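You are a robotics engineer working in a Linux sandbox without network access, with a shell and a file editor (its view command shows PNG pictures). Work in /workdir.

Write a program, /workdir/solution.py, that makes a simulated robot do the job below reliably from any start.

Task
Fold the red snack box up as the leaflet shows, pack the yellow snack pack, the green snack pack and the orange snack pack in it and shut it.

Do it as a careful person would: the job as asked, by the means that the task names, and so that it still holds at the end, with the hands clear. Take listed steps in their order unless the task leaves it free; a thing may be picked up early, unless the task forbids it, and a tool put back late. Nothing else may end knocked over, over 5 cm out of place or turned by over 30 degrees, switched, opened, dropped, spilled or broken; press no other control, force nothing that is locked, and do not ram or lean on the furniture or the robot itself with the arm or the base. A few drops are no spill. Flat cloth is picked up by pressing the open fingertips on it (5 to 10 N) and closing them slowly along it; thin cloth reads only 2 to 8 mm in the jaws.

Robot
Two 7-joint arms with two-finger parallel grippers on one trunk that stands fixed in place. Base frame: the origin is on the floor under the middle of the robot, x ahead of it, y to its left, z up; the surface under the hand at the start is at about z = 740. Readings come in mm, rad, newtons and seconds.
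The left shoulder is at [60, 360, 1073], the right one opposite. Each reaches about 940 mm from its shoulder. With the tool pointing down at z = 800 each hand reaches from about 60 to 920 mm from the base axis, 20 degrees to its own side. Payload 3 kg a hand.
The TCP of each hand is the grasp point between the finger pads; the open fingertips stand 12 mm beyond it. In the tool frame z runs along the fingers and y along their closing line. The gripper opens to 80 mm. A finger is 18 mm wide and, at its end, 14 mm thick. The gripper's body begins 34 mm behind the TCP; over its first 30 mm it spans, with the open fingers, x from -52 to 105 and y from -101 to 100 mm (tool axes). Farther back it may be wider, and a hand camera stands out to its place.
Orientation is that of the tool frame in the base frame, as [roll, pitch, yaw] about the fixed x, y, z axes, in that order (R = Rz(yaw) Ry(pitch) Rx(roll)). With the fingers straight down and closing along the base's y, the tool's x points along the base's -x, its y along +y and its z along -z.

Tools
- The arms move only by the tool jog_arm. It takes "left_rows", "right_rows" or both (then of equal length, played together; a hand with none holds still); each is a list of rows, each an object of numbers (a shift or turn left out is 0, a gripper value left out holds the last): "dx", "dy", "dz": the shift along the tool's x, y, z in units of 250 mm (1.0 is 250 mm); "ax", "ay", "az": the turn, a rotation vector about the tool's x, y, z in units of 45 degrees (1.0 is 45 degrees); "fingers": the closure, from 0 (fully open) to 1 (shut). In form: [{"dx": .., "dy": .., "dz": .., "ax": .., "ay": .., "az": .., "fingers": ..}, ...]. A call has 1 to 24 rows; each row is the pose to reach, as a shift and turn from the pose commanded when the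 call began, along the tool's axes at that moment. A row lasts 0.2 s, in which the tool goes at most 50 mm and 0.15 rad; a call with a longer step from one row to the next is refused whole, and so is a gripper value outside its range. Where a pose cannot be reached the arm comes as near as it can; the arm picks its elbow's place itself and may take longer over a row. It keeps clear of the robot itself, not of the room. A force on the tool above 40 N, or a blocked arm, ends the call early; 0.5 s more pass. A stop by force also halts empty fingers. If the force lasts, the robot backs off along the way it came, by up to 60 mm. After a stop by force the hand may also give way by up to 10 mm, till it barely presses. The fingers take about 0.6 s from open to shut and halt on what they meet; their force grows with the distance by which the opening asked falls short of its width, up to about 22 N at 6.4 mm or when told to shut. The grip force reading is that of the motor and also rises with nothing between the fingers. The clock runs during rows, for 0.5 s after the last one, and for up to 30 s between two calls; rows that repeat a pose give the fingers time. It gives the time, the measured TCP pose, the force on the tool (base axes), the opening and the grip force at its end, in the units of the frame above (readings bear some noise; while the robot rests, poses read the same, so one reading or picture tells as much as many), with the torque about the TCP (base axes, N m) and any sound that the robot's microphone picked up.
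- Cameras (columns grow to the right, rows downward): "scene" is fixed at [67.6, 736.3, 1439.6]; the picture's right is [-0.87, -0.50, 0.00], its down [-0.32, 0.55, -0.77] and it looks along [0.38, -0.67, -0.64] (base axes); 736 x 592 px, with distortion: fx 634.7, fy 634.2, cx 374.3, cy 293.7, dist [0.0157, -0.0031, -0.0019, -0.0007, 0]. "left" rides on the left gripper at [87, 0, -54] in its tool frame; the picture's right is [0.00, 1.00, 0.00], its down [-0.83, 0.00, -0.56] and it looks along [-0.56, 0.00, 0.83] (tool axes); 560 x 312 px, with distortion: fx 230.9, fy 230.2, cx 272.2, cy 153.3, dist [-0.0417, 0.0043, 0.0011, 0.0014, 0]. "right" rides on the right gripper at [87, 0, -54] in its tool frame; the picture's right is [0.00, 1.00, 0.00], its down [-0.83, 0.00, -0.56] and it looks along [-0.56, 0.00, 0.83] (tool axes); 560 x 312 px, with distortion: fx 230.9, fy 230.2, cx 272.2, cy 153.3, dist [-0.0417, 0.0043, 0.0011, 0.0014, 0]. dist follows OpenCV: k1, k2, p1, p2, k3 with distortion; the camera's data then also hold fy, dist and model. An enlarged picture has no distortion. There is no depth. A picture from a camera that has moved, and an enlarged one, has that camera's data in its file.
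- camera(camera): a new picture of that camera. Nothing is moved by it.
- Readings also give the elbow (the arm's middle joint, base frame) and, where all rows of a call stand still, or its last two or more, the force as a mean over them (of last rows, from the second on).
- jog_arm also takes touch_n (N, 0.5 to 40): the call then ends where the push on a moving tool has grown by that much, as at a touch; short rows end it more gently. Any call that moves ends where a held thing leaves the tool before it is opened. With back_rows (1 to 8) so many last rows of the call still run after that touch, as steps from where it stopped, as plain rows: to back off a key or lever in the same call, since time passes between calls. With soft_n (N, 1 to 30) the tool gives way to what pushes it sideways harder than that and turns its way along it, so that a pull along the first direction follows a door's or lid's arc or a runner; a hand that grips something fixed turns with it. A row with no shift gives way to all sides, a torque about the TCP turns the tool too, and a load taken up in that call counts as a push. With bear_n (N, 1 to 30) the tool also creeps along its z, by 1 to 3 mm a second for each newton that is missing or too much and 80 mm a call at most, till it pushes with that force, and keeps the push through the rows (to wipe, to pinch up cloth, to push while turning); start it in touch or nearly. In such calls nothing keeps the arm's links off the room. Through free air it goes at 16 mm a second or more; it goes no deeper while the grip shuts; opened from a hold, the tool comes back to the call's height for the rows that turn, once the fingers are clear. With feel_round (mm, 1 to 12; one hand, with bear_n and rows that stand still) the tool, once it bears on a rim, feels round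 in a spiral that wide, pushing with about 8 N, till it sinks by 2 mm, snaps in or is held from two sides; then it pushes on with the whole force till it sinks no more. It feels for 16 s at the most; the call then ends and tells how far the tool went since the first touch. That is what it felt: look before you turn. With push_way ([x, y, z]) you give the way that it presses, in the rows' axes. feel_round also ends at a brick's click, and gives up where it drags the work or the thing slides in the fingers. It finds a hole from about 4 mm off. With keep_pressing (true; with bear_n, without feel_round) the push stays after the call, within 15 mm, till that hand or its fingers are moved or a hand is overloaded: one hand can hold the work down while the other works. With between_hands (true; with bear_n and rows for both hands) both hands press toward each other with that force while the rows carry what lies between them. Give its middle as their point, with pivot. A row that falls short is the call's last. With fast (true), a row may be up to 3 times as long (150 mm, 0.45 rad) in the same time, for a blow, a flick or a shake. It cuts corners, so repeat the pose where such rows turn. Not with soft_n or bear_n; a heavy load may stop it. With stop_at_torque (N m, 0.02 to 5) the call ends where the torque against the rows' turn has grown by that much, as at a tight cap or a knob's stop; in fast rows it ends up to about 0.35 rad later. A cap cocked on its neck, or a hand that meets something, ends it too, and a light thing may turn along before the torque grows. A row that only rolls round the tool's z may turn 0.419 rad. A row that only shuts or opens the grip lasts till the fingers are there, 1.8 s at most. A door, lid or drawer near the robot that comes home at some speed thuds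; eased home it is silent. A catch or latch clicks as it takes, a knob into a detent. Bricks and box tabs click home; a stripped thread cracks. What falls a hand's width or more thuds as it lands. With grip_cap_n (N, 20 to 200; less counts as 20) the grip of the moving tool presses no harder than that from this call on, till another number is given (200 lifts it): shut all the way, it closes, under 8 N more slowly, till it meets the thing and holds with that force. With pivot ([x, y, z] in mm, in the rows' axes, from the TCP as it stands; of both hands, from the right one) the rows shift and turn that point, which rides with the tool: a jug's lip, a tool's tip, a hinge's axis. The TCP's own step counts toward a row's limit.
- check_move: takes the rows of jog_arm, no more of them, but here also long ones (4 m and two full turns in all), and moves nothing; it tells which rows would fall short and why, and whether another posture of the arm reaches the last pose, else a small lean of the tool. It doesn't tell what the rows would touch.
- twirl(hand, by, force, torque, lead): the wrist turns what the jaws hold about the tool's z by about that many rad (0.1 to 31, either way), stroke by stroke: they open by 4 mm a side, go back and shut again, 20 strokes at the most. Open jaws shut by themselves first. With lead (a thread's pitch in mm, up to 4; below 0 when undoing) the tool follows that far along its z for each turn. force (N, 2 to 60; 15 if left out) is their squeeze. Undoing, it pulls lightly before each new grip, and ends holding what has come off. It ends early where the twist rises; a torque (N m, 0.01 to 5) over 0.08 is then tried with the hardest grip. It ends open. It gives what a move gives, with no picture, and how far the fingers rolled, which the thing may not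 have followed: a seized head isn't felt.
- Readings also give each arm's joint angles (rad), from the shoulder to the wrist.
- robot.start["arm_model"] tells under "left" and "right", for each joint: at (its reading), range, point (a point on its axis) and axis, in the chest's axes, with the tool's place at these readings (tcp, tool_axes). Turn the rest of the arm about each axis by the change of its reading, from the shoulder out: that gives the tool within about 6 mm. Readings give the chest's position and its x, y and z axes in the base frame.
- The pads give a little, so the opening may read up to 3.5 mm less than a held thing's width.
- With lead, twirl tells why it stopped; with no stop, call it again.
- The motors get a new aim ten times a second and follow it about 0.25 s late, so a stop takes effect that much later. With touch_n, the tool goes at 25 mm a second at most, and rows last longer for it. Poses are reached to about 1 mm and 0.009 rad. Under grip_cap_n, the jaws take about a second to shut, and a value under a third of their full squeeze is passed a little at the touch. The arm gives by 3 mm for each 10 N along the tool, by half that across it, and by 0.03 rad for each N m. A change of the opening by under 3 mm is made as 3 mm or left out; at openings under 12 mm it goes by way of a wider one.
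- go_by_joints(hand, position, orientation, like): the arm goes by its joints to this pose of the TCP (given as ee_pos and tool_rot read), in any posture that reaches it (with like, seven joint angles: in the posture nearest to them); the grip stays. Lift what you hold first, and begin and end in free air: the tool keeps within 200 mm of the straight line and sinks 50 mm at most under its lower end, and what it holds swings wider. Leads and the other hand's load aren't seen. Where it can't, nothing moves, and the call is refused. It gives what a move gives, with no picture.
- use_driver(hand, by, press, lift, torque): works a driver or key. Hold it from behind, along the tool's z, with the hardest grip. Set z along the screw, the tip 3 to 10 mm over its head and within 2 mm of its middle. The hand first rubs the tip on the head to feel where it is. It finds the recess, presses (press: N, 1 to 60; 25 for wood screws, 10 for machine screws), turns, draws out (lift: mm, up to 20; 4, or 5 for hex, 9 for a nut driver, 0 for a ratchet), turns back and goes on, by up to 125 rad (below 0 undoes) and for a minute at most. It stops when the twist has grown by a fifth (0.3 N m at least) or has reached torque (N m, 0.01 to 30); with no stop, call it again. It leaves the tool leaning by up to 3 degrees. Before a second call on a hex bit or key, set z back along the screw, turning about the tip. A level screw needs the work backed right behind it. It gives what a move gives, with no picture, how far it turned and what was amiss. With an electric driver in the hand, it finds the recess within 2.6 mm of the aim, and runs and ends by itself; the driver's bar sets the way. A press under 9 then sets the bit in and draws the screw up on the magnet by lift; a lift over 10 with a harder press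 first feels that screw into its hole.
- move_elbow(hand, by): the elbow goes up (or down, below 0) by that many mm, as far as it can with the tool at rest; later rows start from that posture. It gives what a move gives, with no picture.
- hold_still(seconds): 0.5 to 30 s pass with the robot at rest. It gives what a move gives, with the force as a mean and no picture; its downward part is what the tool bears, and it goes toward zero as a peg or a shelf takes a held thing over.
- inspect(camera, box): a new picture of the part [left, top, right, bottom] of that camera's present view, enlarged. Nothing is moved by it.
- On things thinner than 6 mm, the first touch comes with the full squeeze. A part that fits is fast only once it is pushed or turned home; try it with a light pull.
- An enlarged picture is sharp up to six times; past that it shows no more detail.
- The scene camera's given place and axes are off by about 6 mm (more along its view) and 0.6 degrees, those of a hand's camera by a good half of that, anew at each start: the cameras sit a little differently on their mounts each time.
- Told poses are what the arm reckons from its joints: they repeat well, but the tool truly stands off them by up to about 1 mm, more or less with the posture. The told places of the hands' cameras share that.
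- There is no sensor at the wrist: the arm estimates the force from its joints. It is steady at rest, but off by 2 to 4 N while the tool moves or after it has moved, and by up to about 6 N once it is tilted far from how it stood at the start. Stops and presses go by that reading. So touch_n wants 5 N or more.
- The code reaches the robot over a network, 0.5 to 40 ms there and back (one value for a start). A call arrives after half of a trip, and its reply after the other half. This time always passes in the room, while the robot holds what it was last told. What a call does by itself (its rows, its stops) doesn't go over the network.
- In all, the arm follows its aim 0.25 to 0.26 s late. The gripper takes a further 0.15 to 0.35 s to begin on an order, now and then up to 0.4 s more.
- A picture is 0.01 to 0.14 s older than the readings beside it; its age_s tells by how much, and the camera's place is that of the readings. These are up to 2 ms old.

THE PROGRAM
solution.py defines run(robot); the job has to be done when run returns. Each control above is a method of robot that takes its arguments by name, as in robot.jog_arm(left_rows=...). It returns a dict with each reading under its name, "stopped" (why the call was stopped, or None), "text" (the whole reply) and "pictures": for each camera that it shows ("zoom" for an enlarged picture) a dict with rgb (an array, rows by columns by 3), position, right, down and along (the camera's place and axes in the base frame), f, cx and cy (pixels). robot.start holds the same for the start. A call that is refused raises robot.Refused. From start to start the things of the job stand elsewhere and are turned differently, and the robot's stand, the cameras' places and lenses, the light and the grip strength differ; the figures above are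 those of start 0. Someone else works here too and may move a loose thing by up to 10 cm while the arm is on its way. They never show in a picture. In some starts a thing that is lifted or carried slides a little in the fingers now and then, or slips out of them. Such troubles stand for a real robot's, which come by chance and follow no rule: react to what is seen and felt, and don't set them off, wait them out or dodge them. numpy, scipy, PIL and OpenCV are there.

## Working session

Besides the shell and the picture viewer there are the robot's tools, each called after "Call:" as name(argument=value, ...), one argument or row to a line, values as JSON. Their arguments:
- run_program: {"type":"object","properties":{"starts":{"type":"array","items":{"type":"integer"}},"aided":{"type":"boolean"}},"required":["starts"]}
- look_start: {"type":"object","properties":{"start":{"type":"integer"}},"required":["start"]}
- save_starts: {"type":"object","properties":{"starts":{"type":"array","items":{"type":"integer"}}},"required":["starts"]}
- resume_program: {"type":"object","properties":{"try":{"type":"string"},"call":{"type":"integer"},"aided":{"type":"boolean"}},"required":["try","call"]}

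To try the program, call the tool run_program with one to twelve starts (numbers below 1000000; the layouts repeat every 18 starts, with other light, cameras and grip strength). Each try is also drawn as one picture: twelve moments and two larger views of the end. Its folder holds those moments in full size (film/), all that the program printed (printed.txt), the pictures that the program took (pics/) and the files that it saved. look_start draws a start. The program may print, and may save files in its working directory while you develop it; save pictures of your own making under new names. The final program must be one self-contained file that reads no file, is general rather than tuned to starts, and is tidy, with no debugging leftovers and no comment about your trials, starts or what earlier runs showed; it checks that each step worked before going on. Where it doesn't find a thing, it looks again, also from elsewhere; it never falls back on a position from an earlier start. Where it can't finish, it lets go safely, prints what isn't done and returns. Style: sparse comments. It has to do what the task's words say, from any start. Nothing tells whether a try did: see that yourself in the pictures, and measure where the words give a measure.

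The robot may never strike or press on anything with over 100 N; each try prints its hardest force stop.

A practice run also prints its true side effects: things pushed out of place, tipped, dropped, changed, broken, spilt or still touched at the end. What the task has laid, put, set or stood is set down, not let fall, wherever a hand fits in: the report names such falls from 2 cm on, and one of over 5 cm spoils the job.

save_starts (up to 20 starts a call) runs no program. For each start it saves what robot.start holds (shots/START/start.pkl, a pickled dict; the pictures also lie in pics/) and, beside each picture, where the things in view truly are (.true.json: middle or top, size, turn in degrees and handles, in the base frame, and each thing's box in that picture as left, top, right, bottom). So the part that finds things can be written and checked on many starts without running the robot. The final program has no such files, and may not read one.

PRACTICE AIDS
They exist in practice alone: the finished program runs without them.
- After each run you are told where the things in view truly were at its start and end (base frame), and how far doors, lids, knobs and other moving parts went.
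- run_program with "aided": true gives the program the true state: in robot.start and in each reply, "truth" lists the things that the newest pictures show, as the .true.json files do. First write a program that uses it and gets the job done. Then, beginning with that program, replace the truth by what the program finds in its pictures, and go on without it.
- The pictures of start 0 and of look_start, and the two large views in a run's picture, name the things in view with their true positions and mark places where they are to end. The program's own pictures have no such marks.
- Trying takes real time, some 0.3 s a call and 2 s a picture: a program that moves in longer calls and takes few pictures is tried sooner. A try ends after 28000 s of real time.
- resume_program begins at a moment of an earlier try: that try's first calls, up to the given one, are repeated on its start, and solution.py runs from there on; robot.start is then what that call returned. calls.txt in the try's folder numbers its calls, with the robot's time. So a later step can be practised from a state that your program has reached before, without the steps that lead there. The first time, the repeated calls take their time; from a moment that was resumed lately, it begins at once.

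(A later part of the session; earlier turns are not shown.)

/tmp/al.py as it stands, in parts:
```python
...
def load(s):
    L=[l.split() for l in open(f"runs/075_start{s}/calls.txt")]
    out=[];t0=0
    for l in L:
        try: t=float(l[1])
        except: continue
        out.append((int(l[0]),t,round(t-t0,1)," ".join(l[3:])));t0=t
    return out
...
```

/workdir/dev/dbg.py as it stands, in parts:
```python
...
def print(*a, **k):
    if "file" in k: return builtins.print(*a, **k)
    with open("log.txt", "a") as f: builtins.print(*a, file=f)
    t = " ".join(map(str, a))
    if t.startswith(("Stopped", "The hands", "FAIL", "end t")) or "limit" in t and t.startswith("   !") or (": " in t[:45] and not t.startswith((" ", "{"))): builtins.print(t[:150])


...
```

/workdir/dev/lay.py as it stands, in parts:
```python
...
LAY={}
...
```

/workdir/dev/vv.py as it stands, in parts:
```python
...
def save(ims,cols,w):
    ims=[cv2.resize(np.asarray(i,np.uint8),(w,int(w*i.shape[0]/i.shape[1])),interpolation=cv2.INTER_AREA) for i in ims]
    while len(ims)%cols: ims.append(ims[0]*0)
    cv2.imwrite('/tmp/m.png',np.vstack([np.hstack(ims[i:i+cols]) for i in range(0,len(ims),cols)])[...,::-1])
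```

Call:
resume_program(
  try="076_start1",
  call=206,
  aided=true,
)

```text
start 1: the program ran to its end; ended at 507 s after 38 calls; force stops 0; side effects: none; picture: runs/081_start1/film.png
truly, at the start (base frame, mm): red snack box middle [436.0, 122.0, 753.0], turned 0.0 degrees; yellow snack pack middle [596.0, -211.0, 762.0], turned 39.0 degrees; red snack box inside top [436.0, 123.0, 755.0], turned 0.0 degrees; green snack pack middle [434.0, -172.0, 762.0], turned -92.0 degrees; orange snack pack middle [322.0, -156.0, 762.0], turned -100.0 degrees; red snack box right back ear middle [548.0, 237.0, 753.0], turned to 0.0 degrees (shut 90.0, open 0.0); red snack box back wall middle [437.0, 238.0, 753.0], turned to -0.0 degrees (shut 90.0, open 0.0); red snack box right side middle [547.0, 121.0, 753.0], turned to 0.0 degrees (shut 90.0, open 0.0); order box board middle [436.0, 128.0, 746.0], turned -90.0 degrees; red snack box right lid wing middle [539.0, 351.0, 753.0], turned to 0.0 degrees (shut 90.0, open 0.0); red snack box lid middle [438.0, 349.0, 753.0], turned to 0.0 degrees (shut 90.0, open 0.0); red snack box left back ear middle [326.0, 238.0, 753.0], turned to 0.0 degrees (shut 90.0, open 0.0); red snack box left side middle [325.0, 123.0, 753.0], turned to 0.0 degrees (shut 90.0, open 0.0); red snack box right front ear middle [546.0, 3.0, 753.0], turned to -0.0 degrees (shut 90.0, open 0.0); red snack box front wall middle [435.0, 5.0, 753.0], turned to -0.0 degrees (shut 90.0, open 0.0); red snack box left lid wing middle [337.0, 353.0, 753.0], turned to 0.0 degrees (shut 90.0, open 0.0)
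truly, at the end (base frame, mm): red snack box middle [387.0, 110.0, 753.0], turned -1.0 degrees; yellow snack pack middle [596.0, -211.0, 762.0], turned 39.0 degrees; red snack box inside top [387.0, 111.0, 755.0], turned -1.0 degrees; green snack pack middle [434.0, -172.0, 762.0], turned -92.0 degrees; orange snack pack middle [322.0, -156.0, 762.0], turned -100.0 degrees; red snack box lid flap middle [391.0, 443.0, 759.0], turned to 1.4 degrees (shut 90.0, open 0.0); red snack box lid middle [390.0, 337.0, 757.0], turned to -3.2 degrees (shut 90.0, open 0.0); red snack box right lid wing middle [491.0, 339.0, 757.0], turned to 0.4 degrees (shut 90.0, open 0.0); red snack box left lid wing middle [289.0, 341.0, 757.0], turned to 0.1 degrees (shut 90.0, open 0.0); red snack box back wall middle [389.0, 226.0, 755.0], turned to 3.7 degrees (shut 90.0, open 0.0); red snack box right back ear middle [447.0, 198.0, 778.0], turned to 89.1 degrees (shut 90.0, open 0.0); red snack box left back ear middle [330.0, 199.0, 777.0], turned to 89.3 degrees (shut 90.0, open 0.0); red snack box wall top middle [386.0, 21.0, 803.0], turned to 87.3 degrees (shut 90.0, open 0.0); red snack box right front ear middle [443.0, 21.0, 778.0], turned to 89.6 degrees (shut 90.0, open 0.0); red snack box front wall middle [386.0, 18.0, 778.0], turned to 89.4 degrees (shut 90.0, open 0.0)
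truly, parts that move: red snack box right back ear turns from 90 (shut) to 0 (open) degrees: 0 at the start, 0 to 89.1 on the way, 89.1 at the end; red snack box back wall turns from 90 (shut) to 0 (open) degrees: -0 at the start, -0.2 to 3.7 on the way, 3.7 at the end; red snack box right side turns from 90 (shut) to 0 (open) degrees: 0 at the start, 0 to 90.6 on the way, 90.6 at the end; red snack box right lid wing turns from 90 (shut) to 0 (open) degrees: 0 at the start, 0 to 0.4 on the way, 0.4 at the end; red snack box lid turns from 90 (shut) to 0 (open) degrees: 0 at the start, -3.3 to 14.6 on the way, -3.2 at the end; red snack box left back ear turns from 90 (shut) to 0 (open) degrees: 0 at the start, 0 to 90 on the way, 89.3 at the end; red snack box left side turns from 90 (shut) to 0 (open) degrees: 0 at the start, 0 to 91.5 on the way, 91.5 at the end; red snack box right front ear turns from 90 (shut) to 0 (open) degrees: -0 at the start, -0 to 90 on the way, 89.6 at the end
Stopped: could not fold the back wall. Not done: fold the back wall.
end t=507 box 387,110,753 y-1 t0 fFE=90 nBE=89 fBE=89 FW=89 WT=87 BW=4 LID=-3 nW=0 fW=0 FL=1
```

```bash
cd /workdir/runs/081_start1 && cat log.txt | cut -c1-260; ls pics
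```

```text
=== fold the back wall call 0 t=432
PACKS#0 y [ 212. -351.] err [ 2. -1.] 0 | g [  48. -313.] err [1. 2.] -1 | o [ -66. -300.] err [-0.  2.] -0
pinched 9.7 t=444 [  0.1 -87.9  27.1] F[ 1.  -0.3  1.1] gap 9.7/22N box 394,144,754 y-1 t0 nS=92 fS=91 nBE=89 fBE=89 FW=90 WT=87 IW=93
drawn t=449 box 389,110,754 y-1 t0 
SEE#1 l share 0.97 at 388.8 110.9 -1.0 err -0.2 0.9 0.0 
anchor t=465 [-36.5 -89.1  25.7] F[-0.4 -2.4  1.9] gap 9.7/22N box 388,110,754 y-1 t0 nFE=90
tilted t=467 [-36.8 -99.6  26.5] F[1.  0.6 1.3] gap 9.7/22N box 387,103,787 y-1 t21 
       FL [308. 140.]
in t=469 [ 43.5 311.7  86.6] F[ 2.  11.1  4.5] gap 79.0/0N box 387,101,779 y-1 t16 fFE=90 LID=9 FL=7 bw~35
       LID [202. 106.] | FL [296. 156.]
lowered t=471 [-36.7 -89.   26.4] F[ 0.8 -3.9  1.4] gap 9.7/22N box 388,110,757 y-1 t2 LID=14 FL=2 bw~27
       LID [203.  82.] | FL [286. 148.]
up R[ 0.  -2.2  0.6] t=474 [ 42.7 201.7 241.8] F[-1.1  1.8 -0.6] gap 79.4/0N box 388,110,756 y-1 t2  bw~49
       LID [167. 118.] | FL [220. 210.]
up R[-0.4 -1.5  1.3] t=478 [ 43.   24.5 262.1] F[0.2 2.1 0.8] gap 79.4/0N box 388,110,754 y-1 t0  bw~91
       LID [ 67. 134.] | FL [ 37. 238.]
back t=482 [ 43.  264.4 185.4] F[ 1.2  2.5 -0.9] gap 79.4/0N box 388,110,754 y-1 t0 LID=0 bw~38
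       LID [197.  84.] | FL [280. 150.]
flat R[-0.1 -0.2  0.7] t=487 [ 42.3 336.7   5.5] F[ 0.6 -0.3  0.5] gap 79.2/0N box 388,110,754 y-1 t0 LID=-3 bw~3
       LID [226.   4.] | FL [332.   4.]
let up t=493 [ 42.9 336.7 135.6] F[ 0.7  0.2 -0.5] gap 79.2/0N box 388,110,754 y-1 t0  bw~4
       LID [226.   4.] | FL [332.   6.]
freed t=497 box 387,110,753 y-1 t0  bw~4
SEE#2 l share 0.98 at 387.6 110.1 -0.7 err 0.6 0.1 0.3 BW=4(4) LID=-4(-3) FL=1(1)
Stopped: could not fold the back wall. Not done: fold the back wall.
end t=507 box 387,110,753 y-1 t0 fFE=90 nBE=89 fBE=89 FW=89 WT=87 BW=4 LID=-3 nW=0 fW=0 FL=1
247_left.json
247_left.png
250_right.json
250_right.png
261_left.json
261_left.png
267_scene.json
267_scene.png
268_zoom.json
268_zoom.png
273_zoom.json
273_zoom.png
285_left.json
285_left.png
287_zoom.json
287_zoom.png
```

```bash
cd /workdir/dev && awk '$2=="left"{print $1,$10,$11,$12," tcp",$13,$14,$15}' ../runs/081_start1/joints.txt; cat k1.py; cat lay.py | head -40
```

```text
469.2 190.000 478.000 1348.100  tcp 437.600 431.800 845.800
474.5 98.900 346.000 1397.000  tcp 435.100 322.400 999.900
477.6 46.000 282.000 1390.100  tcp 432.400 145.200 1020.200
482.4 143.900 411.000 1384.000  tcp 436.400 385.100 943.500
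487.1 223.000 423.100 1348.900  tcp 436.800 446.900 770.000
493.0 98.100 351.000 1397.100  tcp 437.400 446.900 900.100
import sys; from fake import *
from lay import LAY
for f in ('lib.py','see.py','fold.py','pack.py','lid.py','job.py'): exec(open(f).read())
def st(*a): pass
tp2=snap=tp=seen=rep=fail=finish=st
def resume(j,s): return s
def mark(j,n): j.b.robot.tag=n.split()[0]+'-'+n.split()[-1]; j.stage=j.b.robot.tag
Bot.trace=lambda *a:None
Bot.force=lambda *a:0
Bot.look=lambda *a:None
def tagged(name):
    f=globals()[name]
    def g(b,*a,**k):
        old=b.robot.tag; b.robot.tag=old+'/'+name+''.join(str(x) for x in a[1:2] if isinstance(x,int))+(a[0][0] if isinstance(a[0],str) else '')
        try: return f(b,*a,**k)
        finally: b.robot.tag=old
    globals()[name]=g
for n in 'drag_blank fold_back fold_lengthwise fold_ears fold_front seat_front crease_flap draw_tray lift_lid crease_back reach_lid close_lid push_pack'.split(): tagged(n)
_mp=carry_pack
def carry_pack(b,P,o,F,v):
    _mp(b,P,o,F,v); n=min(TRUE,key=lambda n:np.linalg.norm(TRUE[n].o-P.o)); TRUE[n]=F.sub((0,v,0),0)
_pp=push_pack
def push_pack(b,F,v,g):
    _pp(b,F,v,g); n=min(TRUE,key=lambda n:np.linalg.norm(TRUE[n].o-F.world((0,v,0)))); TRUE[n]=F.sub((0,g,0),0)
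def fit(self,view,panels=(),o=()):
    if not hasattr(self,'init'): self.init=1; t=L['red snack box']; self.box.update(x=t['centre'][0],y=t['centre'][1],yaw=t['yaw'])
    for p in panels: self.box[p]=(90 if p!='flap' else 70) if 'back' not in panels or 'shut' in self.stage else {'back':14,'flap':70}.get(p,0 if p=='lid' else 90)
    return True
Job.fit=fit
def find_pack(v,n,*a): return TRUE[n],1
def ear_angle(*a): return 90
def fit_box(v,s,*a): return s,1
def find_board(*a):
    t=L.get('order box board') or dict(centre=[445,220 if S==2 else 120]); return 1,Frame((*t['centre'][:2],752),0)
_print=print
def one(s):
    global L,TRUE,S,print
    S=s; L=LAY[s]; TRUE={n:Frame((*L[n+' snack pack']['centre'][:2],752),L[n+' snack pack']['yaw']) for n in PACKS}
    out=[]; print=lambda *a:out.append(' '.join(map(str,a))) if not str(a[0]).startswith('{') and not (a[0]=='offset' and a[3]>=5) else 0
    r=Fake(); run(r); print=_print
    r.report('%d t=%.0f %s'%(s,r.t,' '.join(out)))
np.set_printoptions(precision=0,suppress=True)
from multiprocessing import Pool
with Pool(2) as p: p.map(one,[int(a) for a in sys.argv[1:]])
import json,glob,numpy as np
LAY={}
for s in range(18):
    T={}
    for f in glob.glob('/workdir/shots/%d/pics/*.true.json'%s):
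        d=json.load(open(f)); d=d if isinstance(d,list) else d.get('things',d)
        for t in d: T[t['name']]=t
    LAY[s]=T
if __name__=='__main__':
    print([ (k) for k in LAY[0]])
    print(LAY[0]['yellow snack pack'])
```

View /workdir/runs/081_start1/film.png

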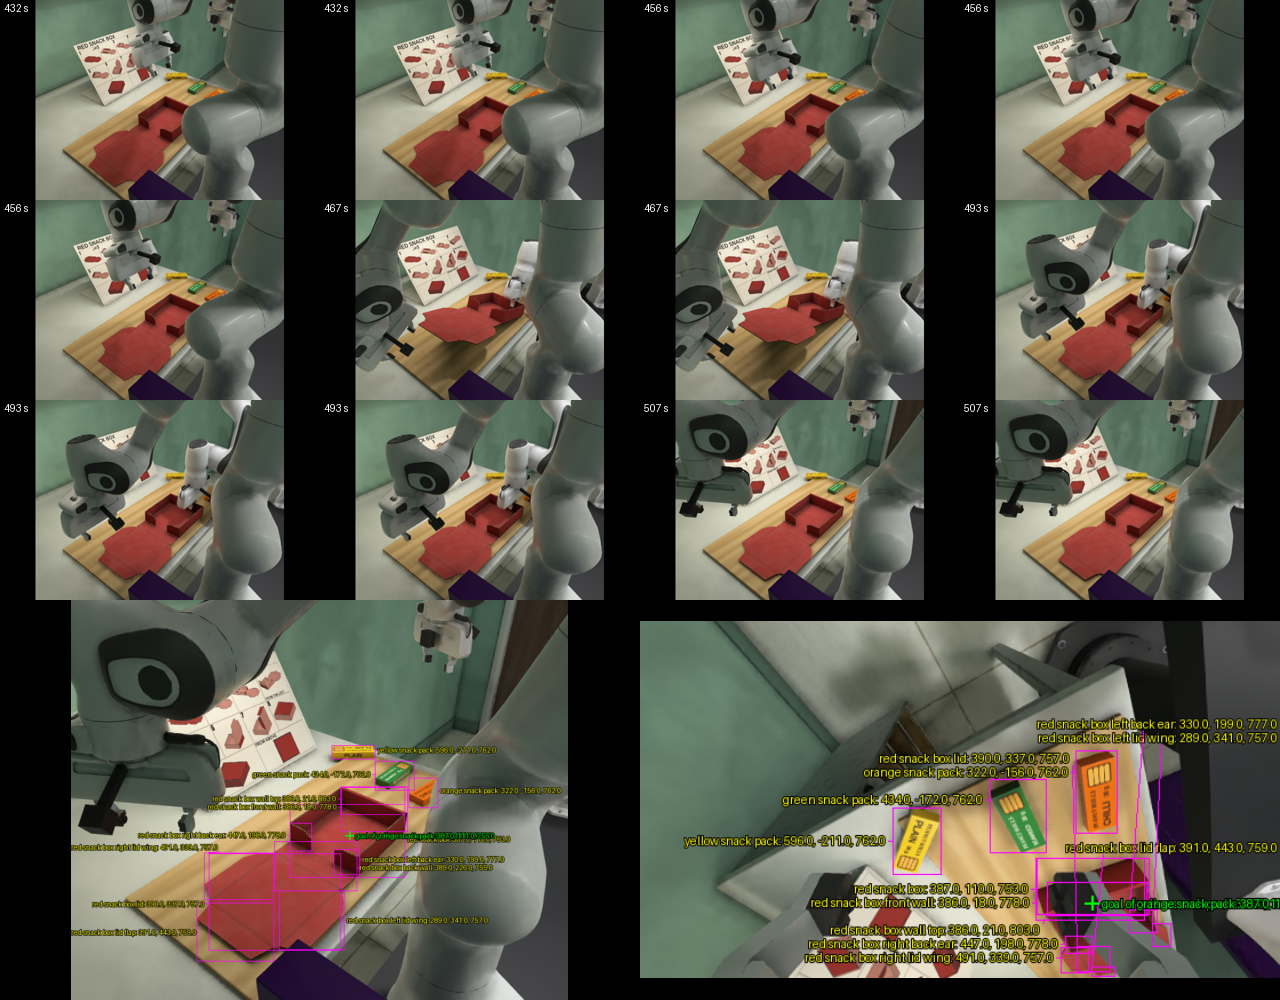

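```bash
cd /workdir/dev && python3 -c "
from lay import LAY
for s,T in LAY.items():
    b=T.get('order box board'); x=T['red snack box']
    print(s, b and [round(c) for c in b['centre'][:2]], [round(c) for c in x['centre'][:2]], [ (n,[round(c) for c in t['centre']]) for n,t in T.items() if 'snack' not in n and 'board' not in n])
from PIL import Image
import glob
W,H=368,296
M=Image.new('RGB',(W*5,H*4))
for s in range(18):
    f=glob.glob('/workdir/shots/%d/pics/*scene.png'%s)[0]
    M.paste(Image.open(f).resize((W,H)),((s%5)*W,(s//5)*H))
M.save('/tmp/m.png')
"
```

```text
0 [445, 70] [435, 100] [('order box leaflet', [758, 45, 873])]
1 [436, 128] [436, 122] []
2 None [447, 275] []
3 [432, 208] [432, 202] [('order box leaflet', [800, 113, 873])]
4 [495, 70] [495, 63] []
5 [636, 160] [636, 153] []
6 [538, 104] [538, 97] [('order box leaflet', [839, 162, 873])]
7 [445, 170] [445, 163] [('order box leaflet', [789, 134, 873])]
8 [486, 166] [486, 159] []
9 [445, 170] [445, 163] [('order box leaflet', [748, 200, 873])]
10 [436, 169] [436, 162] [('order box leaflet', [776, 84, 873])]
11 [445, 170] [445, 163] []
12 [445, 120] [445, 113] []
13 [494, 167] [494, 160] [('order box leaflet', [772, 112, 873])]
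14 [445, 170] [445, 163] []
15 [445, 220] [445, 213] []
16 None [445, 113] [('order box leaflet', [762, 83, 873])]
17 [539, 168] [512, 243] []
```

View /tmp/m.png

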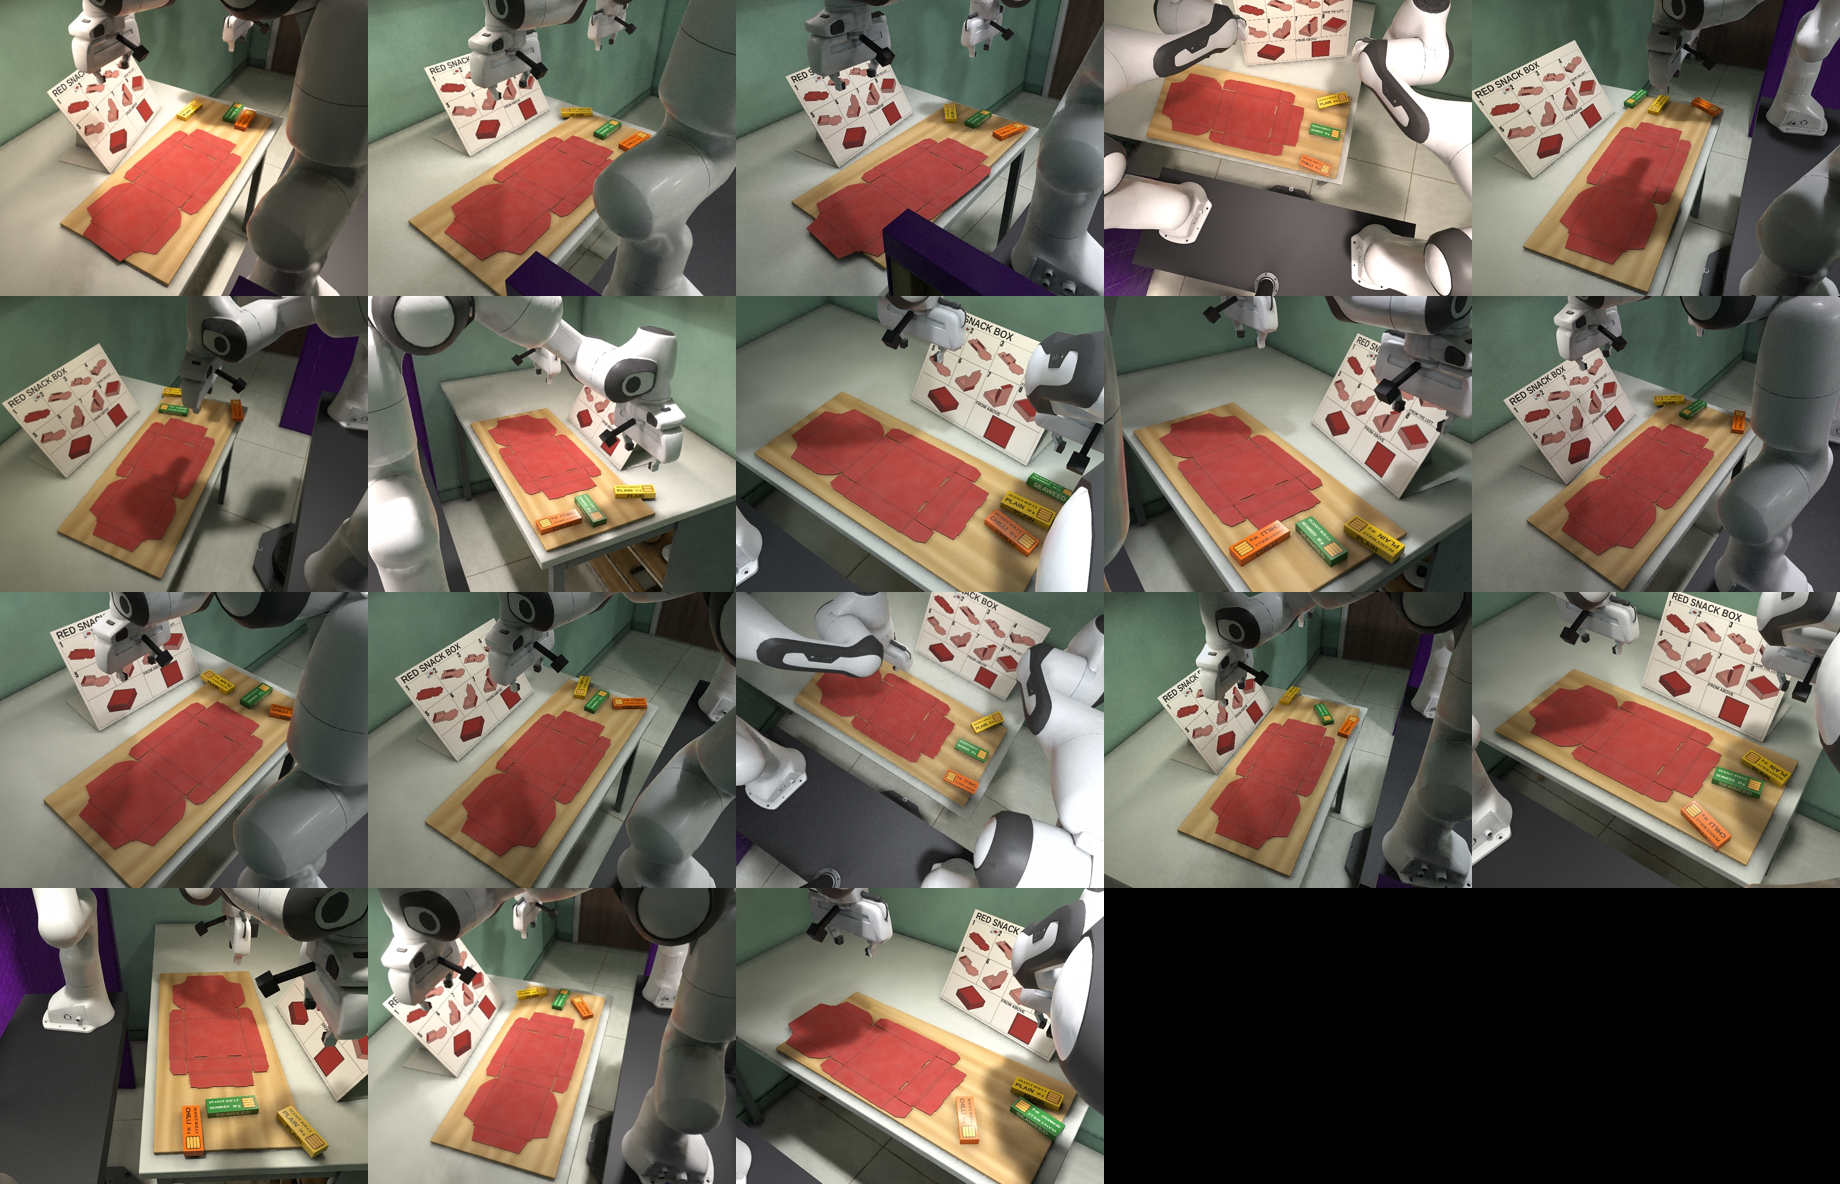

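```bash
cd /workdir/dev && python3 -c "
from PIL import Image
import glob,json
M=Image.new('RGB',(736*2,592*2))
for i,s in enumerate((1,2,5,14)):
    f=glob.glob('/workdir/shots/%d/pics/*scene.png'%s)[0]
    M.paste(Image.open(f),((i%2)*736,(i//2)*592))
    c=json.load(open(f[:-4]+'.json')); print(s,{k:c[k] for k in c if k in('position','right','down','along','f','cx','cy')})
M.save('/tmp/m.png')
"
```

```text
1 {'position': [-30.6, 745.1, 1355.0], 'right': [-0.7933, -0.6088, 0.0], 'down': [-0.3368, 0.439, -0.833], 'along': [0.5071, -0.6608, -0.5533], 'f': 658.4, 'cx': 374.3, 'cy': 293.7}
2 {'position': [-29.4, 910.1, 1370.5], 'right': [-0.7917, -0.6109, 0.0], 'down': [-0.337, 0.4368, -0.834], 'along': [0.5095, -0.6603, -0.5517], 'f': 683.1, 'cx': 374.3, 'cy': 293.7}
5 {'position': [298.7, 756.8, 1536.3], 'right': [-0.9217, -0.3878, 0.0], 'down': [-0.2766, 0.6573, -0.7011], 'along': [0.2719, -0.6462, -0.7131], 'f': 589.5, 'cx': 374.3, 'cy': 293.7}
14 {'position': [-148.5, -265.7, 1532.0], 'right': [0.5319, -0.8468, 0.0], 'down': [-0.6083, -0.3821, -0.6957], 'along': [0.5891, 0.37, -0.7184], 'f': 794.6, 'cx': 374.3, 'cy': 293.7}
```

View /tmp/m.png

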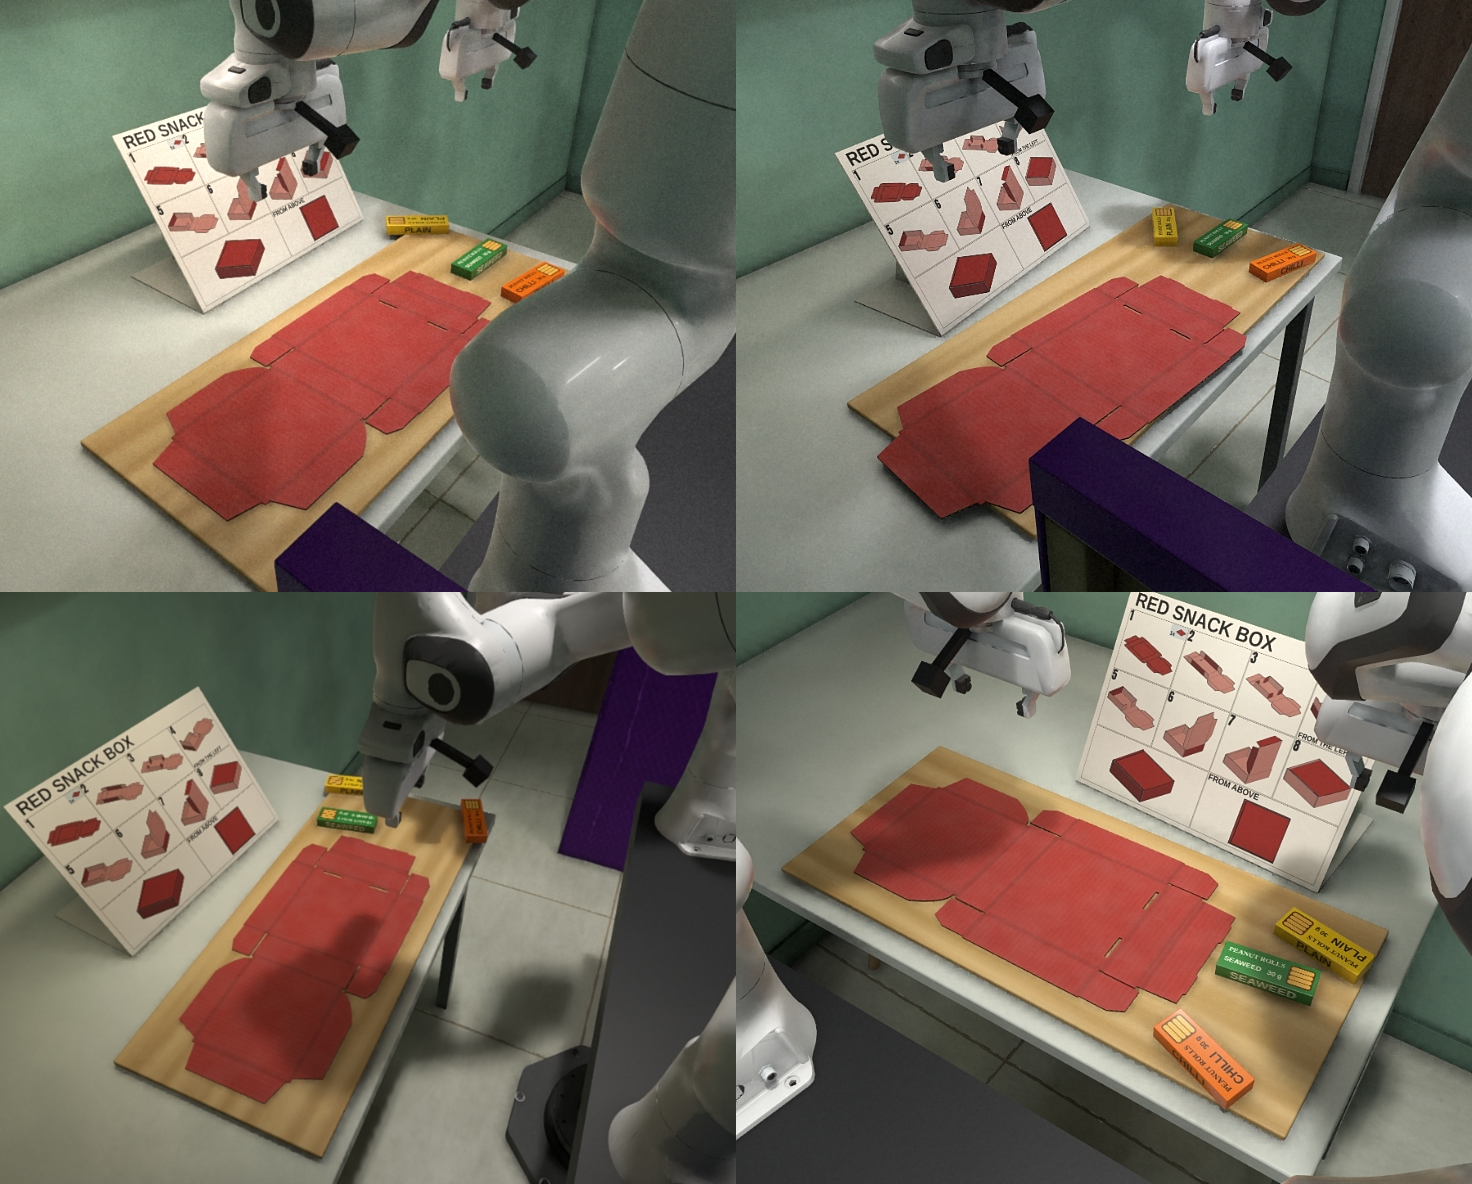

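```bash
cd /workdir/dev && python3 -c "
import glob,json,numpy as np
def ray(s,u,v):
    c=json.load(open(glob.glob('/workdir/shots/%d/pics/*scene.json'%s)[0]))
    d=np.array(c['along'])+(u-c['cx'])/c['f']*np.array(c['right'])+(v-c['cy'])/c['f']*np.array(c['down'])
    return np.array(c['position']),d/np.linalg.norm(d)
for a,b in (((336,502),(343,417)),((275,560),(294,457))):
    (p,d),(q,e)=ray(1,*a),ray(2,*b)
    t=np.linalg.lstsq(np.c_[d,-e],q-p,rcond=None)[0]; print((p+t[0]*d).round(),(q+t[1]*e).round())
"; sed -n 1,200p fake.py
```

```text
[251. 438. 839.] [332. 498. 848.]
[272. 504. 806.] [350. 559. 825.]
"""Kinematic stand-in for the robot: reports reach, joint margins and arm-arm clearance."""
import os, pickle, numpy as np
from scipy.spatial.transform import Rotation as Rot
from scipy.spatial import cKDTree
ST = pickle.load(open('/workdir/shots/4/start.pkl', 'rb'))
CH = np.array([0, 0, 1073.])

def rot(a, t):
    K = np.array([[0, -a[2], a[1]], [a[2], 0, -a[0]], [-a[1], a[0], 0]])
    return np.eye(3) + np.sin(t) * K + (1 - np.cos(t)) * K @ K

def seg(a, b, r, s=12):
    n = max(2, int(np.linalg.norm(b - a) / s))
    return np.c_[a + np.linspace(0, 1, n)[:, None] * (b - a), np.full(n, r)]

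def boxp(x, y, z, s=10):
    g = [np.linspace(a, c, max(2, int((c - a) / s) + 1)) for a, c in (x, y, z)]
    P = np.stack(np.meshgrid(*g, indexing="ij"), -1)
    m = np.ones(P.shape[:3], bool); m[1:-1, 1:-1, 1:-1] = False
    return P[m]
BODY = np.vstack([boxp((-28, 28), (-101, 101), (-100, -34)), boxp((-52, -30), (-25, 25), (-100, -34)), boxp((30, 115), (-22, 22), (-90, -48))])

class Arm:
    def __init__(s, h):
        m = ST['arm_model'][h]; s.h = h
        s.at = np.array(m['at']); s.rng = np.array(m['range']); s.P = np.array(m['point']) + CH
        s.A = np.array(m['axis']); s.A /= np.linalg.norm(s.A, axis=1)[:, None]
        s.tcp = np.array(m['tcp']) + CH; s.R0 = np.array(m['tool_axes']).T
        s.q = s.at.copy(); P, A = s.P, s.A
        x = s.R0[:, 0]; A = A * np.array([1, 1, 1, 1, 1, -1, 1] if h == 'left' else [-1, 1, -1, 1, -1, 1, -1])[:, None]
        s.caps = [(0, seg(P[0] - [0, 0, 300], P[0], 70)), (0, seg(P[0] - 60 * A[1], P[0] + 60 * A[1], 80)), (2, seg(P[1], P[2], 60)), (3, seg(P[3] - 60 * A[3], P[3] + 60 * A[3], 58)),
                  (4, seg(P[4] + A[4] * 384, P[4] + A[4] * 220, 56)), (4, seg(P[4] + A[4] * 220, P[4] + A[4] * 180 + 50 * A[5], 48)),
                  (4, seg(P[4] + A[4] * 150 + 80 * A[5], P[4] + A[4] * 40 + 95 * A[5], 28)), (4, seg(P[5] + 55 * A[5], P[5] + 78 * A[5], 52)),
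                  (5, seg(P[5], P[6] + 107 * A[6], 50)), (5, seg(P[6] + 140 * A[6], P[6] + 40 * A[6], 46)), (6, seg(P[6] + 24 * A[6], P[6] + 22 * A[6] + 70 * x, 22))]
    def fk(s, q):
        R, t = np.eye(3), np.zeros(3); T = []; ax = []; pt = []
        for i in range(7):
            a, p = R @ s.A[i], R @ s.P[i] + t
            Ri = rot(a, q[i] - s.at[i]); R, t = Ri @ R, Ri @ (t - p) + p
            T.append((R, t)); ax.append(a); pt.append(p)
        return R @ s.tcp + t, R @ s.R0, np.array(ax), np.array(pt), T
    def swing(s, pt):
        ax = pt[4] - pt[0]; ax /= np.linalg.norm(ax); r = pt[3] - pt[0]; r = r - ax * (r @ ax); up = np.array([0, 0, 1.]) - ax * ax[2]
        return np.arctan2(np.cross(up, r) @ ax, up @ r) * (-1 if s.h == 'left' else 1)
    def ik(s, p, R, sw=None):
        q = s.q; lo, hi = s.rng.T
        for it in range(60):
            tp, tR, ax, pt, _ = s.fk(q)
            e = np.r_[(p - tp) / 300, Rot.from_matrix(R @ tR.T).as_rotvec()]
            if np.abs(e).max() < 1e-3: break
            J = np.vstack([np.cross(ax, tp - pt).T / 300, ax.T])
            dq = J.T @ np.linalg.solve(J @ J.T + 1e-4 * np.eye(6), e)
            stuck = ((q >= hi) & (dq > 0)) | ((q <= lo) & (dq < 0))
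            if stuck.any():
                J = J * ~stuck; dq = J.T @ np.linalg.solve(J @ J.T + 1e-4 * np.eye(6), e)
            q = np.clip(q + dq / max(1, np.abs(dq).max() / 0.08), lo, hi)
        s.q = q
        s.err = np.linalg.norm(s.fk(q)[0] - p) + 100 * np.linalg.norm(Rot.from_matrix(R @ s.fk(q)[1].T).as_rotvec())
    def spheres(s, gap):
        p, R, ax, pt, T = s.fk(s.q)
        out = [np.c_[c[:, :3] @ T[i][0].T + T[i][1], c[:, 3]] for i, c in s.caps]
        f = [boxp((-9, 9), sorted((k * gap / 2, k * (gap / 2 + w))), z) for k in (-1, 1) for w, z in ((14, (-8, 12)), (25, (-34, -20)))]
        return np.vstack(out), p + np.vstack([BODY] + f) @ R.T

def clearance(a, b):
    (Sa, Ha), (Sb, Hb) = a, b
    d = {'arms': (np.linalg.norm(Sa[:, None, :3] - Sb[None, :, :3], axis=2) - Sa[:, None, 3] - Sb[None, :, 3]).min()}
    ta, tb = cKDTree(Ha), cKDTree(Hb)
    d['Larm-Rhand'] = (tb.query(Sa[:, :3])[0] - Sa[:, 3]).min(); d['Rarm-Lhand'] = (ta.query(Sb[:, :3])[0] - Sb[:, 3]).min()
    D = np.linalg.norm(Sa[:, None, :3] - Sb[None, :, :3], axis=2) - Sa[:, None, 3] - Sb[None, :, 3]; i, j = np.unravel_index(D.argmin(), D.shape); clearance.at = '%s %s' % (Sa[i].round(), Sb[j].round())
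    d['hands'] = ta.query(Hb, distance_upper_bound=60)[0].min()
    return d

class Fake:
    class Refused(Exception): pass
    def __init__(s, sw=0.0):
        s.arm = {h: Arm(h) for h in ('left', 'right')}; s.sw = sw; s.t = 0; s.log = {}; s.where = {}; s.tag = ''
        s.cmd = {h: a.fk(a.q)[:2] for h, a in s.arm.items()}; s.gap = {h: 80. for h in s.arm}
        for a in s.arm.values(): a.err = 0
        s.start = s.read()
    def read(s):
        r = {'stopped': None, 'text': 't: heard: click' if 'ock' in s.tag else 't: ', 't': s.t, 'pictures': {}}
        for h, a in s.arm.items():
            r.update({h + '_ee_pos': s.cmd[h][0], h + '_tool_rot': Rot.from_matrix(s.cmd[h][1]).as_euler('xyz'), h + '_ft_force': [0, 0, 0], h + '_ft_torque': [0, 0, 0],
                      h + '_opening': 41 if abs(s.gap[h] - 38) < .1 else 3 if 'lift_lid' in s.tag else max(s.gap[h], 9.2), h + '_grasp_force': 0, h + '_elbow': a.fk(a.q)[3][3], h + '_joint angles': a.q})
        return r
    def note(s):
        L = s.log.setdefault(s.tag, {})
        S = [s.arm[h].spheres(s.gap[h]) for h in s.arm]
        d = clearance(*S)
        for h, x in zip('LR', S): d[h + ' floor'] = min(x[1][:len(BODY), 2].min(), (x[0][25:, 2] - x[0][25:, 3]).min()) - 752
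        for h, a in s.arm.items():
            m = np.degrees(np.minimum(a.q - a.rng[:, 0], a.rng[:, 1] - a.q))
            d['%s q%d' % (h[0].upper(), m.argmin() + 1)] = m.min(); d[h[0].upper() + ' miss'] = -a.err
            pt = a.fk(a.q)[3]; d[h[0].upper() + ' out'] = (520 if h == 'left' else 500) - abs(pt[3][1]); d[h[0].upper() + ' swing'] = 55 - abs(np.degrees(a.swing(pt)))
            d[h[0].upper() + ' reach'] = 719 - np.linalg.norm(a.fk(a.q)[3][4] - a.P[0])
        for k, v in d.items():
            if v < L.get(k, 1e9):
                L[k] = v; s.where[s.tag, k] = 't=%.0f %s ' % (s.t, clearance.at) + ' | '.join('%s tcp%s yaw%.0f elb%s wr%s q7=%.0f' % (h[0], f[0].round(), np.degrees(np.arctan2(-f[1][1, 0], -f[1][0, 0])), f[3][3].round(), f[3][4].round(), np.degrees(a.q[6])) for h, a in s.arm.items() for f in [a.fk(a.q)])
    def jog_arm(s, left_rows=None, right_rows=None, **o):
        rows = {h: r for h, r in (('left', left_rows), ('right', right_rows)) if r}
        n = len(next(iter(rows.values()))); base = dict(s.cmd)
        stop = None
        for k in range(n):
            for h, r in rows.items():
                g = lambda *ks: np.array([r[k].get(x, 0) for x in ks])
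                p0, R0 = base[h]
                s.cmd[h] = p0 + R0 @ g('dx', 'dy', 'dz') * 250, R0 @ Rot.from_rotvec(g('ax', 'ay', 'az') * np.pi / 4).as_matrix()
                if 'fingers' in r[k]: s.gap[h] = 80 * (1 - r[k]['fingers'])
                if k % 2 == 0 or k == n - 1: s.arm[h].ik(*s.cmd[h], s.sw)
            if k % 2 == 0 or k == n - 1: s.note()
            if 'touch_n' in o and (s.cmd[h][0] + 12 * s.cmd[h][1][:, 2])[2] < (755.5 if o['touch_n'] == 7 else 752.5): stop = 'touch'; break
        s.t += 0.2 * n + 0.5
        return {**s.read(), 'stopped': stop}
    def go_by_joints(s, hand, position, orientation, like):
        a = s.arm[hand]; s.cmd[hand] = np.array(position), Rot.from_euler('xyz', orientation).as_matrix()
        q0 = a.q; a.q = np.clip(np.array(like, float), *a.rng.T); a.ik(*s.cmd[hand]); a.ik(*s.cmd[hand]); q1 = a.q; s.t += 3
        for k in np.linspace(0.15, 1, 7): a.q = q0 + (q1 - q0) * k; s.note()
        return s.read()
    def hold_still(s, seconds): s.t += seconds; return s.read()
    def report(s, title):
        out = []
        for tag, L in s.log.items():
            lim = lambda k: -3 if 'miss' in k else 0 if 'out' in k or 'swing' in k else 7 if k == 'hands' or 'floor' in k else 4 if ' q' in k else 12 if 'reach' in k else 9 if k == 'arms' else 17
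            bad = ['%s %.0f' % (k, v) for k, v in L.items() if v < lim(k)]
            if bad and tag: out.append('[%s: %s]' % (tag, ', '.join(bad)))
            if os.environ.get('V'): out += ['\n      %s %s\n' % (k, s.where[tag, k]) for k, v in L.items() if v < lim(k) and tag and ' q' not in k]
        print(title, ' '.join(out) or 'ok', flush=True)
```

```bash
cd /workdir/dev && python3 -c "
import glob,json,numpy as np,cv2
def ray(s,u,v):
    c=json.load(open(glob.glob('/workdir/shots/%d/pics/*scene.json'%s)[0]))
    d=np.array(c['along'])+(u-c['cx'])/c['f']*np.array(c['right'])+(v-c['cy'])/c['f']*np.array(c['down'])
    return np.array(c['position']),d/np.linalg.norm(d)
p,d=ray(5,559,260); print('5 floor',(p-d*p[2]/d[2]).round())
p,d=ray(5,620,277); print('5 floor',(p-d*p[2]/d[2]).round())
for s,pts in ((1,((336,502),(275,560))),(2,((343,417),(294,457)))):
  for uv in pts:
    p,d=ray(s,*uv); print(s,[(p+d*(z-p[2])/d[2]).round().tolist() for z in (850,950,1050,1150)])
for s in range(18):
    im=cv2.imread(glob.glob('/workdir/shots/%d/pics/*scene.png'%s)[0]).astype(int)
    m=(im[...,0]>im[...,1]+25)&(im[...,2]>im[...,1]+8)&(im[...,0]>im[...,2])
    if m.sum()>300:
        ys,xs=np.nonzero(m); print(s,m.sum(),xs.min(),xs.max(),ys.min(),ys.max(),json.load(open(glob.glob('/workdir/shots/%d/pics/*scene.json'%s)[0]))['position'])
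"; grep -h "elbow" ../runs/045*/printed.txt ../runs/024*/printed.txt 2>/dev/null | head; ls ../runs | grep -E "^045|^024"
```

```text
5 floor [  296. -1081.     0.]
5 floor [   67. -1075.     0.]
1 [[246.0, 444.0, 850.0], [191.0, 504.0, 950.0], [136.0, 563.0, 1050.0], [82.0, 623.0, 1150.0]]
1 [[248.0, 523.0, 850.0], [193.0, 567.0, 950.0], [137.0, 611.0, 1050.0], [82.0, 655.0, 1150.0]]
2 [[330.0, 500.0, 850.0], [261.0, 579.0, 950.0], [192.0, 657.0, 1050.0], [123.0, 736.0, 1150.0]]
2 [[332.0, 575.0, 850.0], [263.0, 639.0, 950.0], [193.0, 704.0, 1050.0], [124.0, 768.0, 1150.0]]
0 302 462 497 570 591 [67.6, 736.3, 1439.6]
1 8873 277 466 504 591 [-30.6, 745.1, 1355.0]
2 20600 295 640 418 591 [-29.4, 910.1, 1370.5]
3 9748 0 97 457 591 [145.3, -25.3, 1805.9]
4 13664 554 735 0 273 [200.7, 723.2, 1452.8]
5 17010 561 716 56 277 [298.7, 756.8, 1536.3]
6 4370 69 137 115 388 [85.3, -950.4, 1504.3]
12 664 0 21 478 544 [154.6, -169.3, 1749.5]
13 3486 547 658 84 591 [188.5, 853.9, 1494.8]
15 27538 0 257 0 390 [329.8, -579.5, 1421.9]
16 897 552 600 110 591 [200.1, 781.4, 1501.1]
   elbow t=403 right swing -21 at [  80. -190. 1351.]
   elbow t=430 left swing 29 at [ 260.  479. 1302.]
   elbow t=452 left swing 61 at [ 165.  641. 1201.]
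024_start4
045_start4
```

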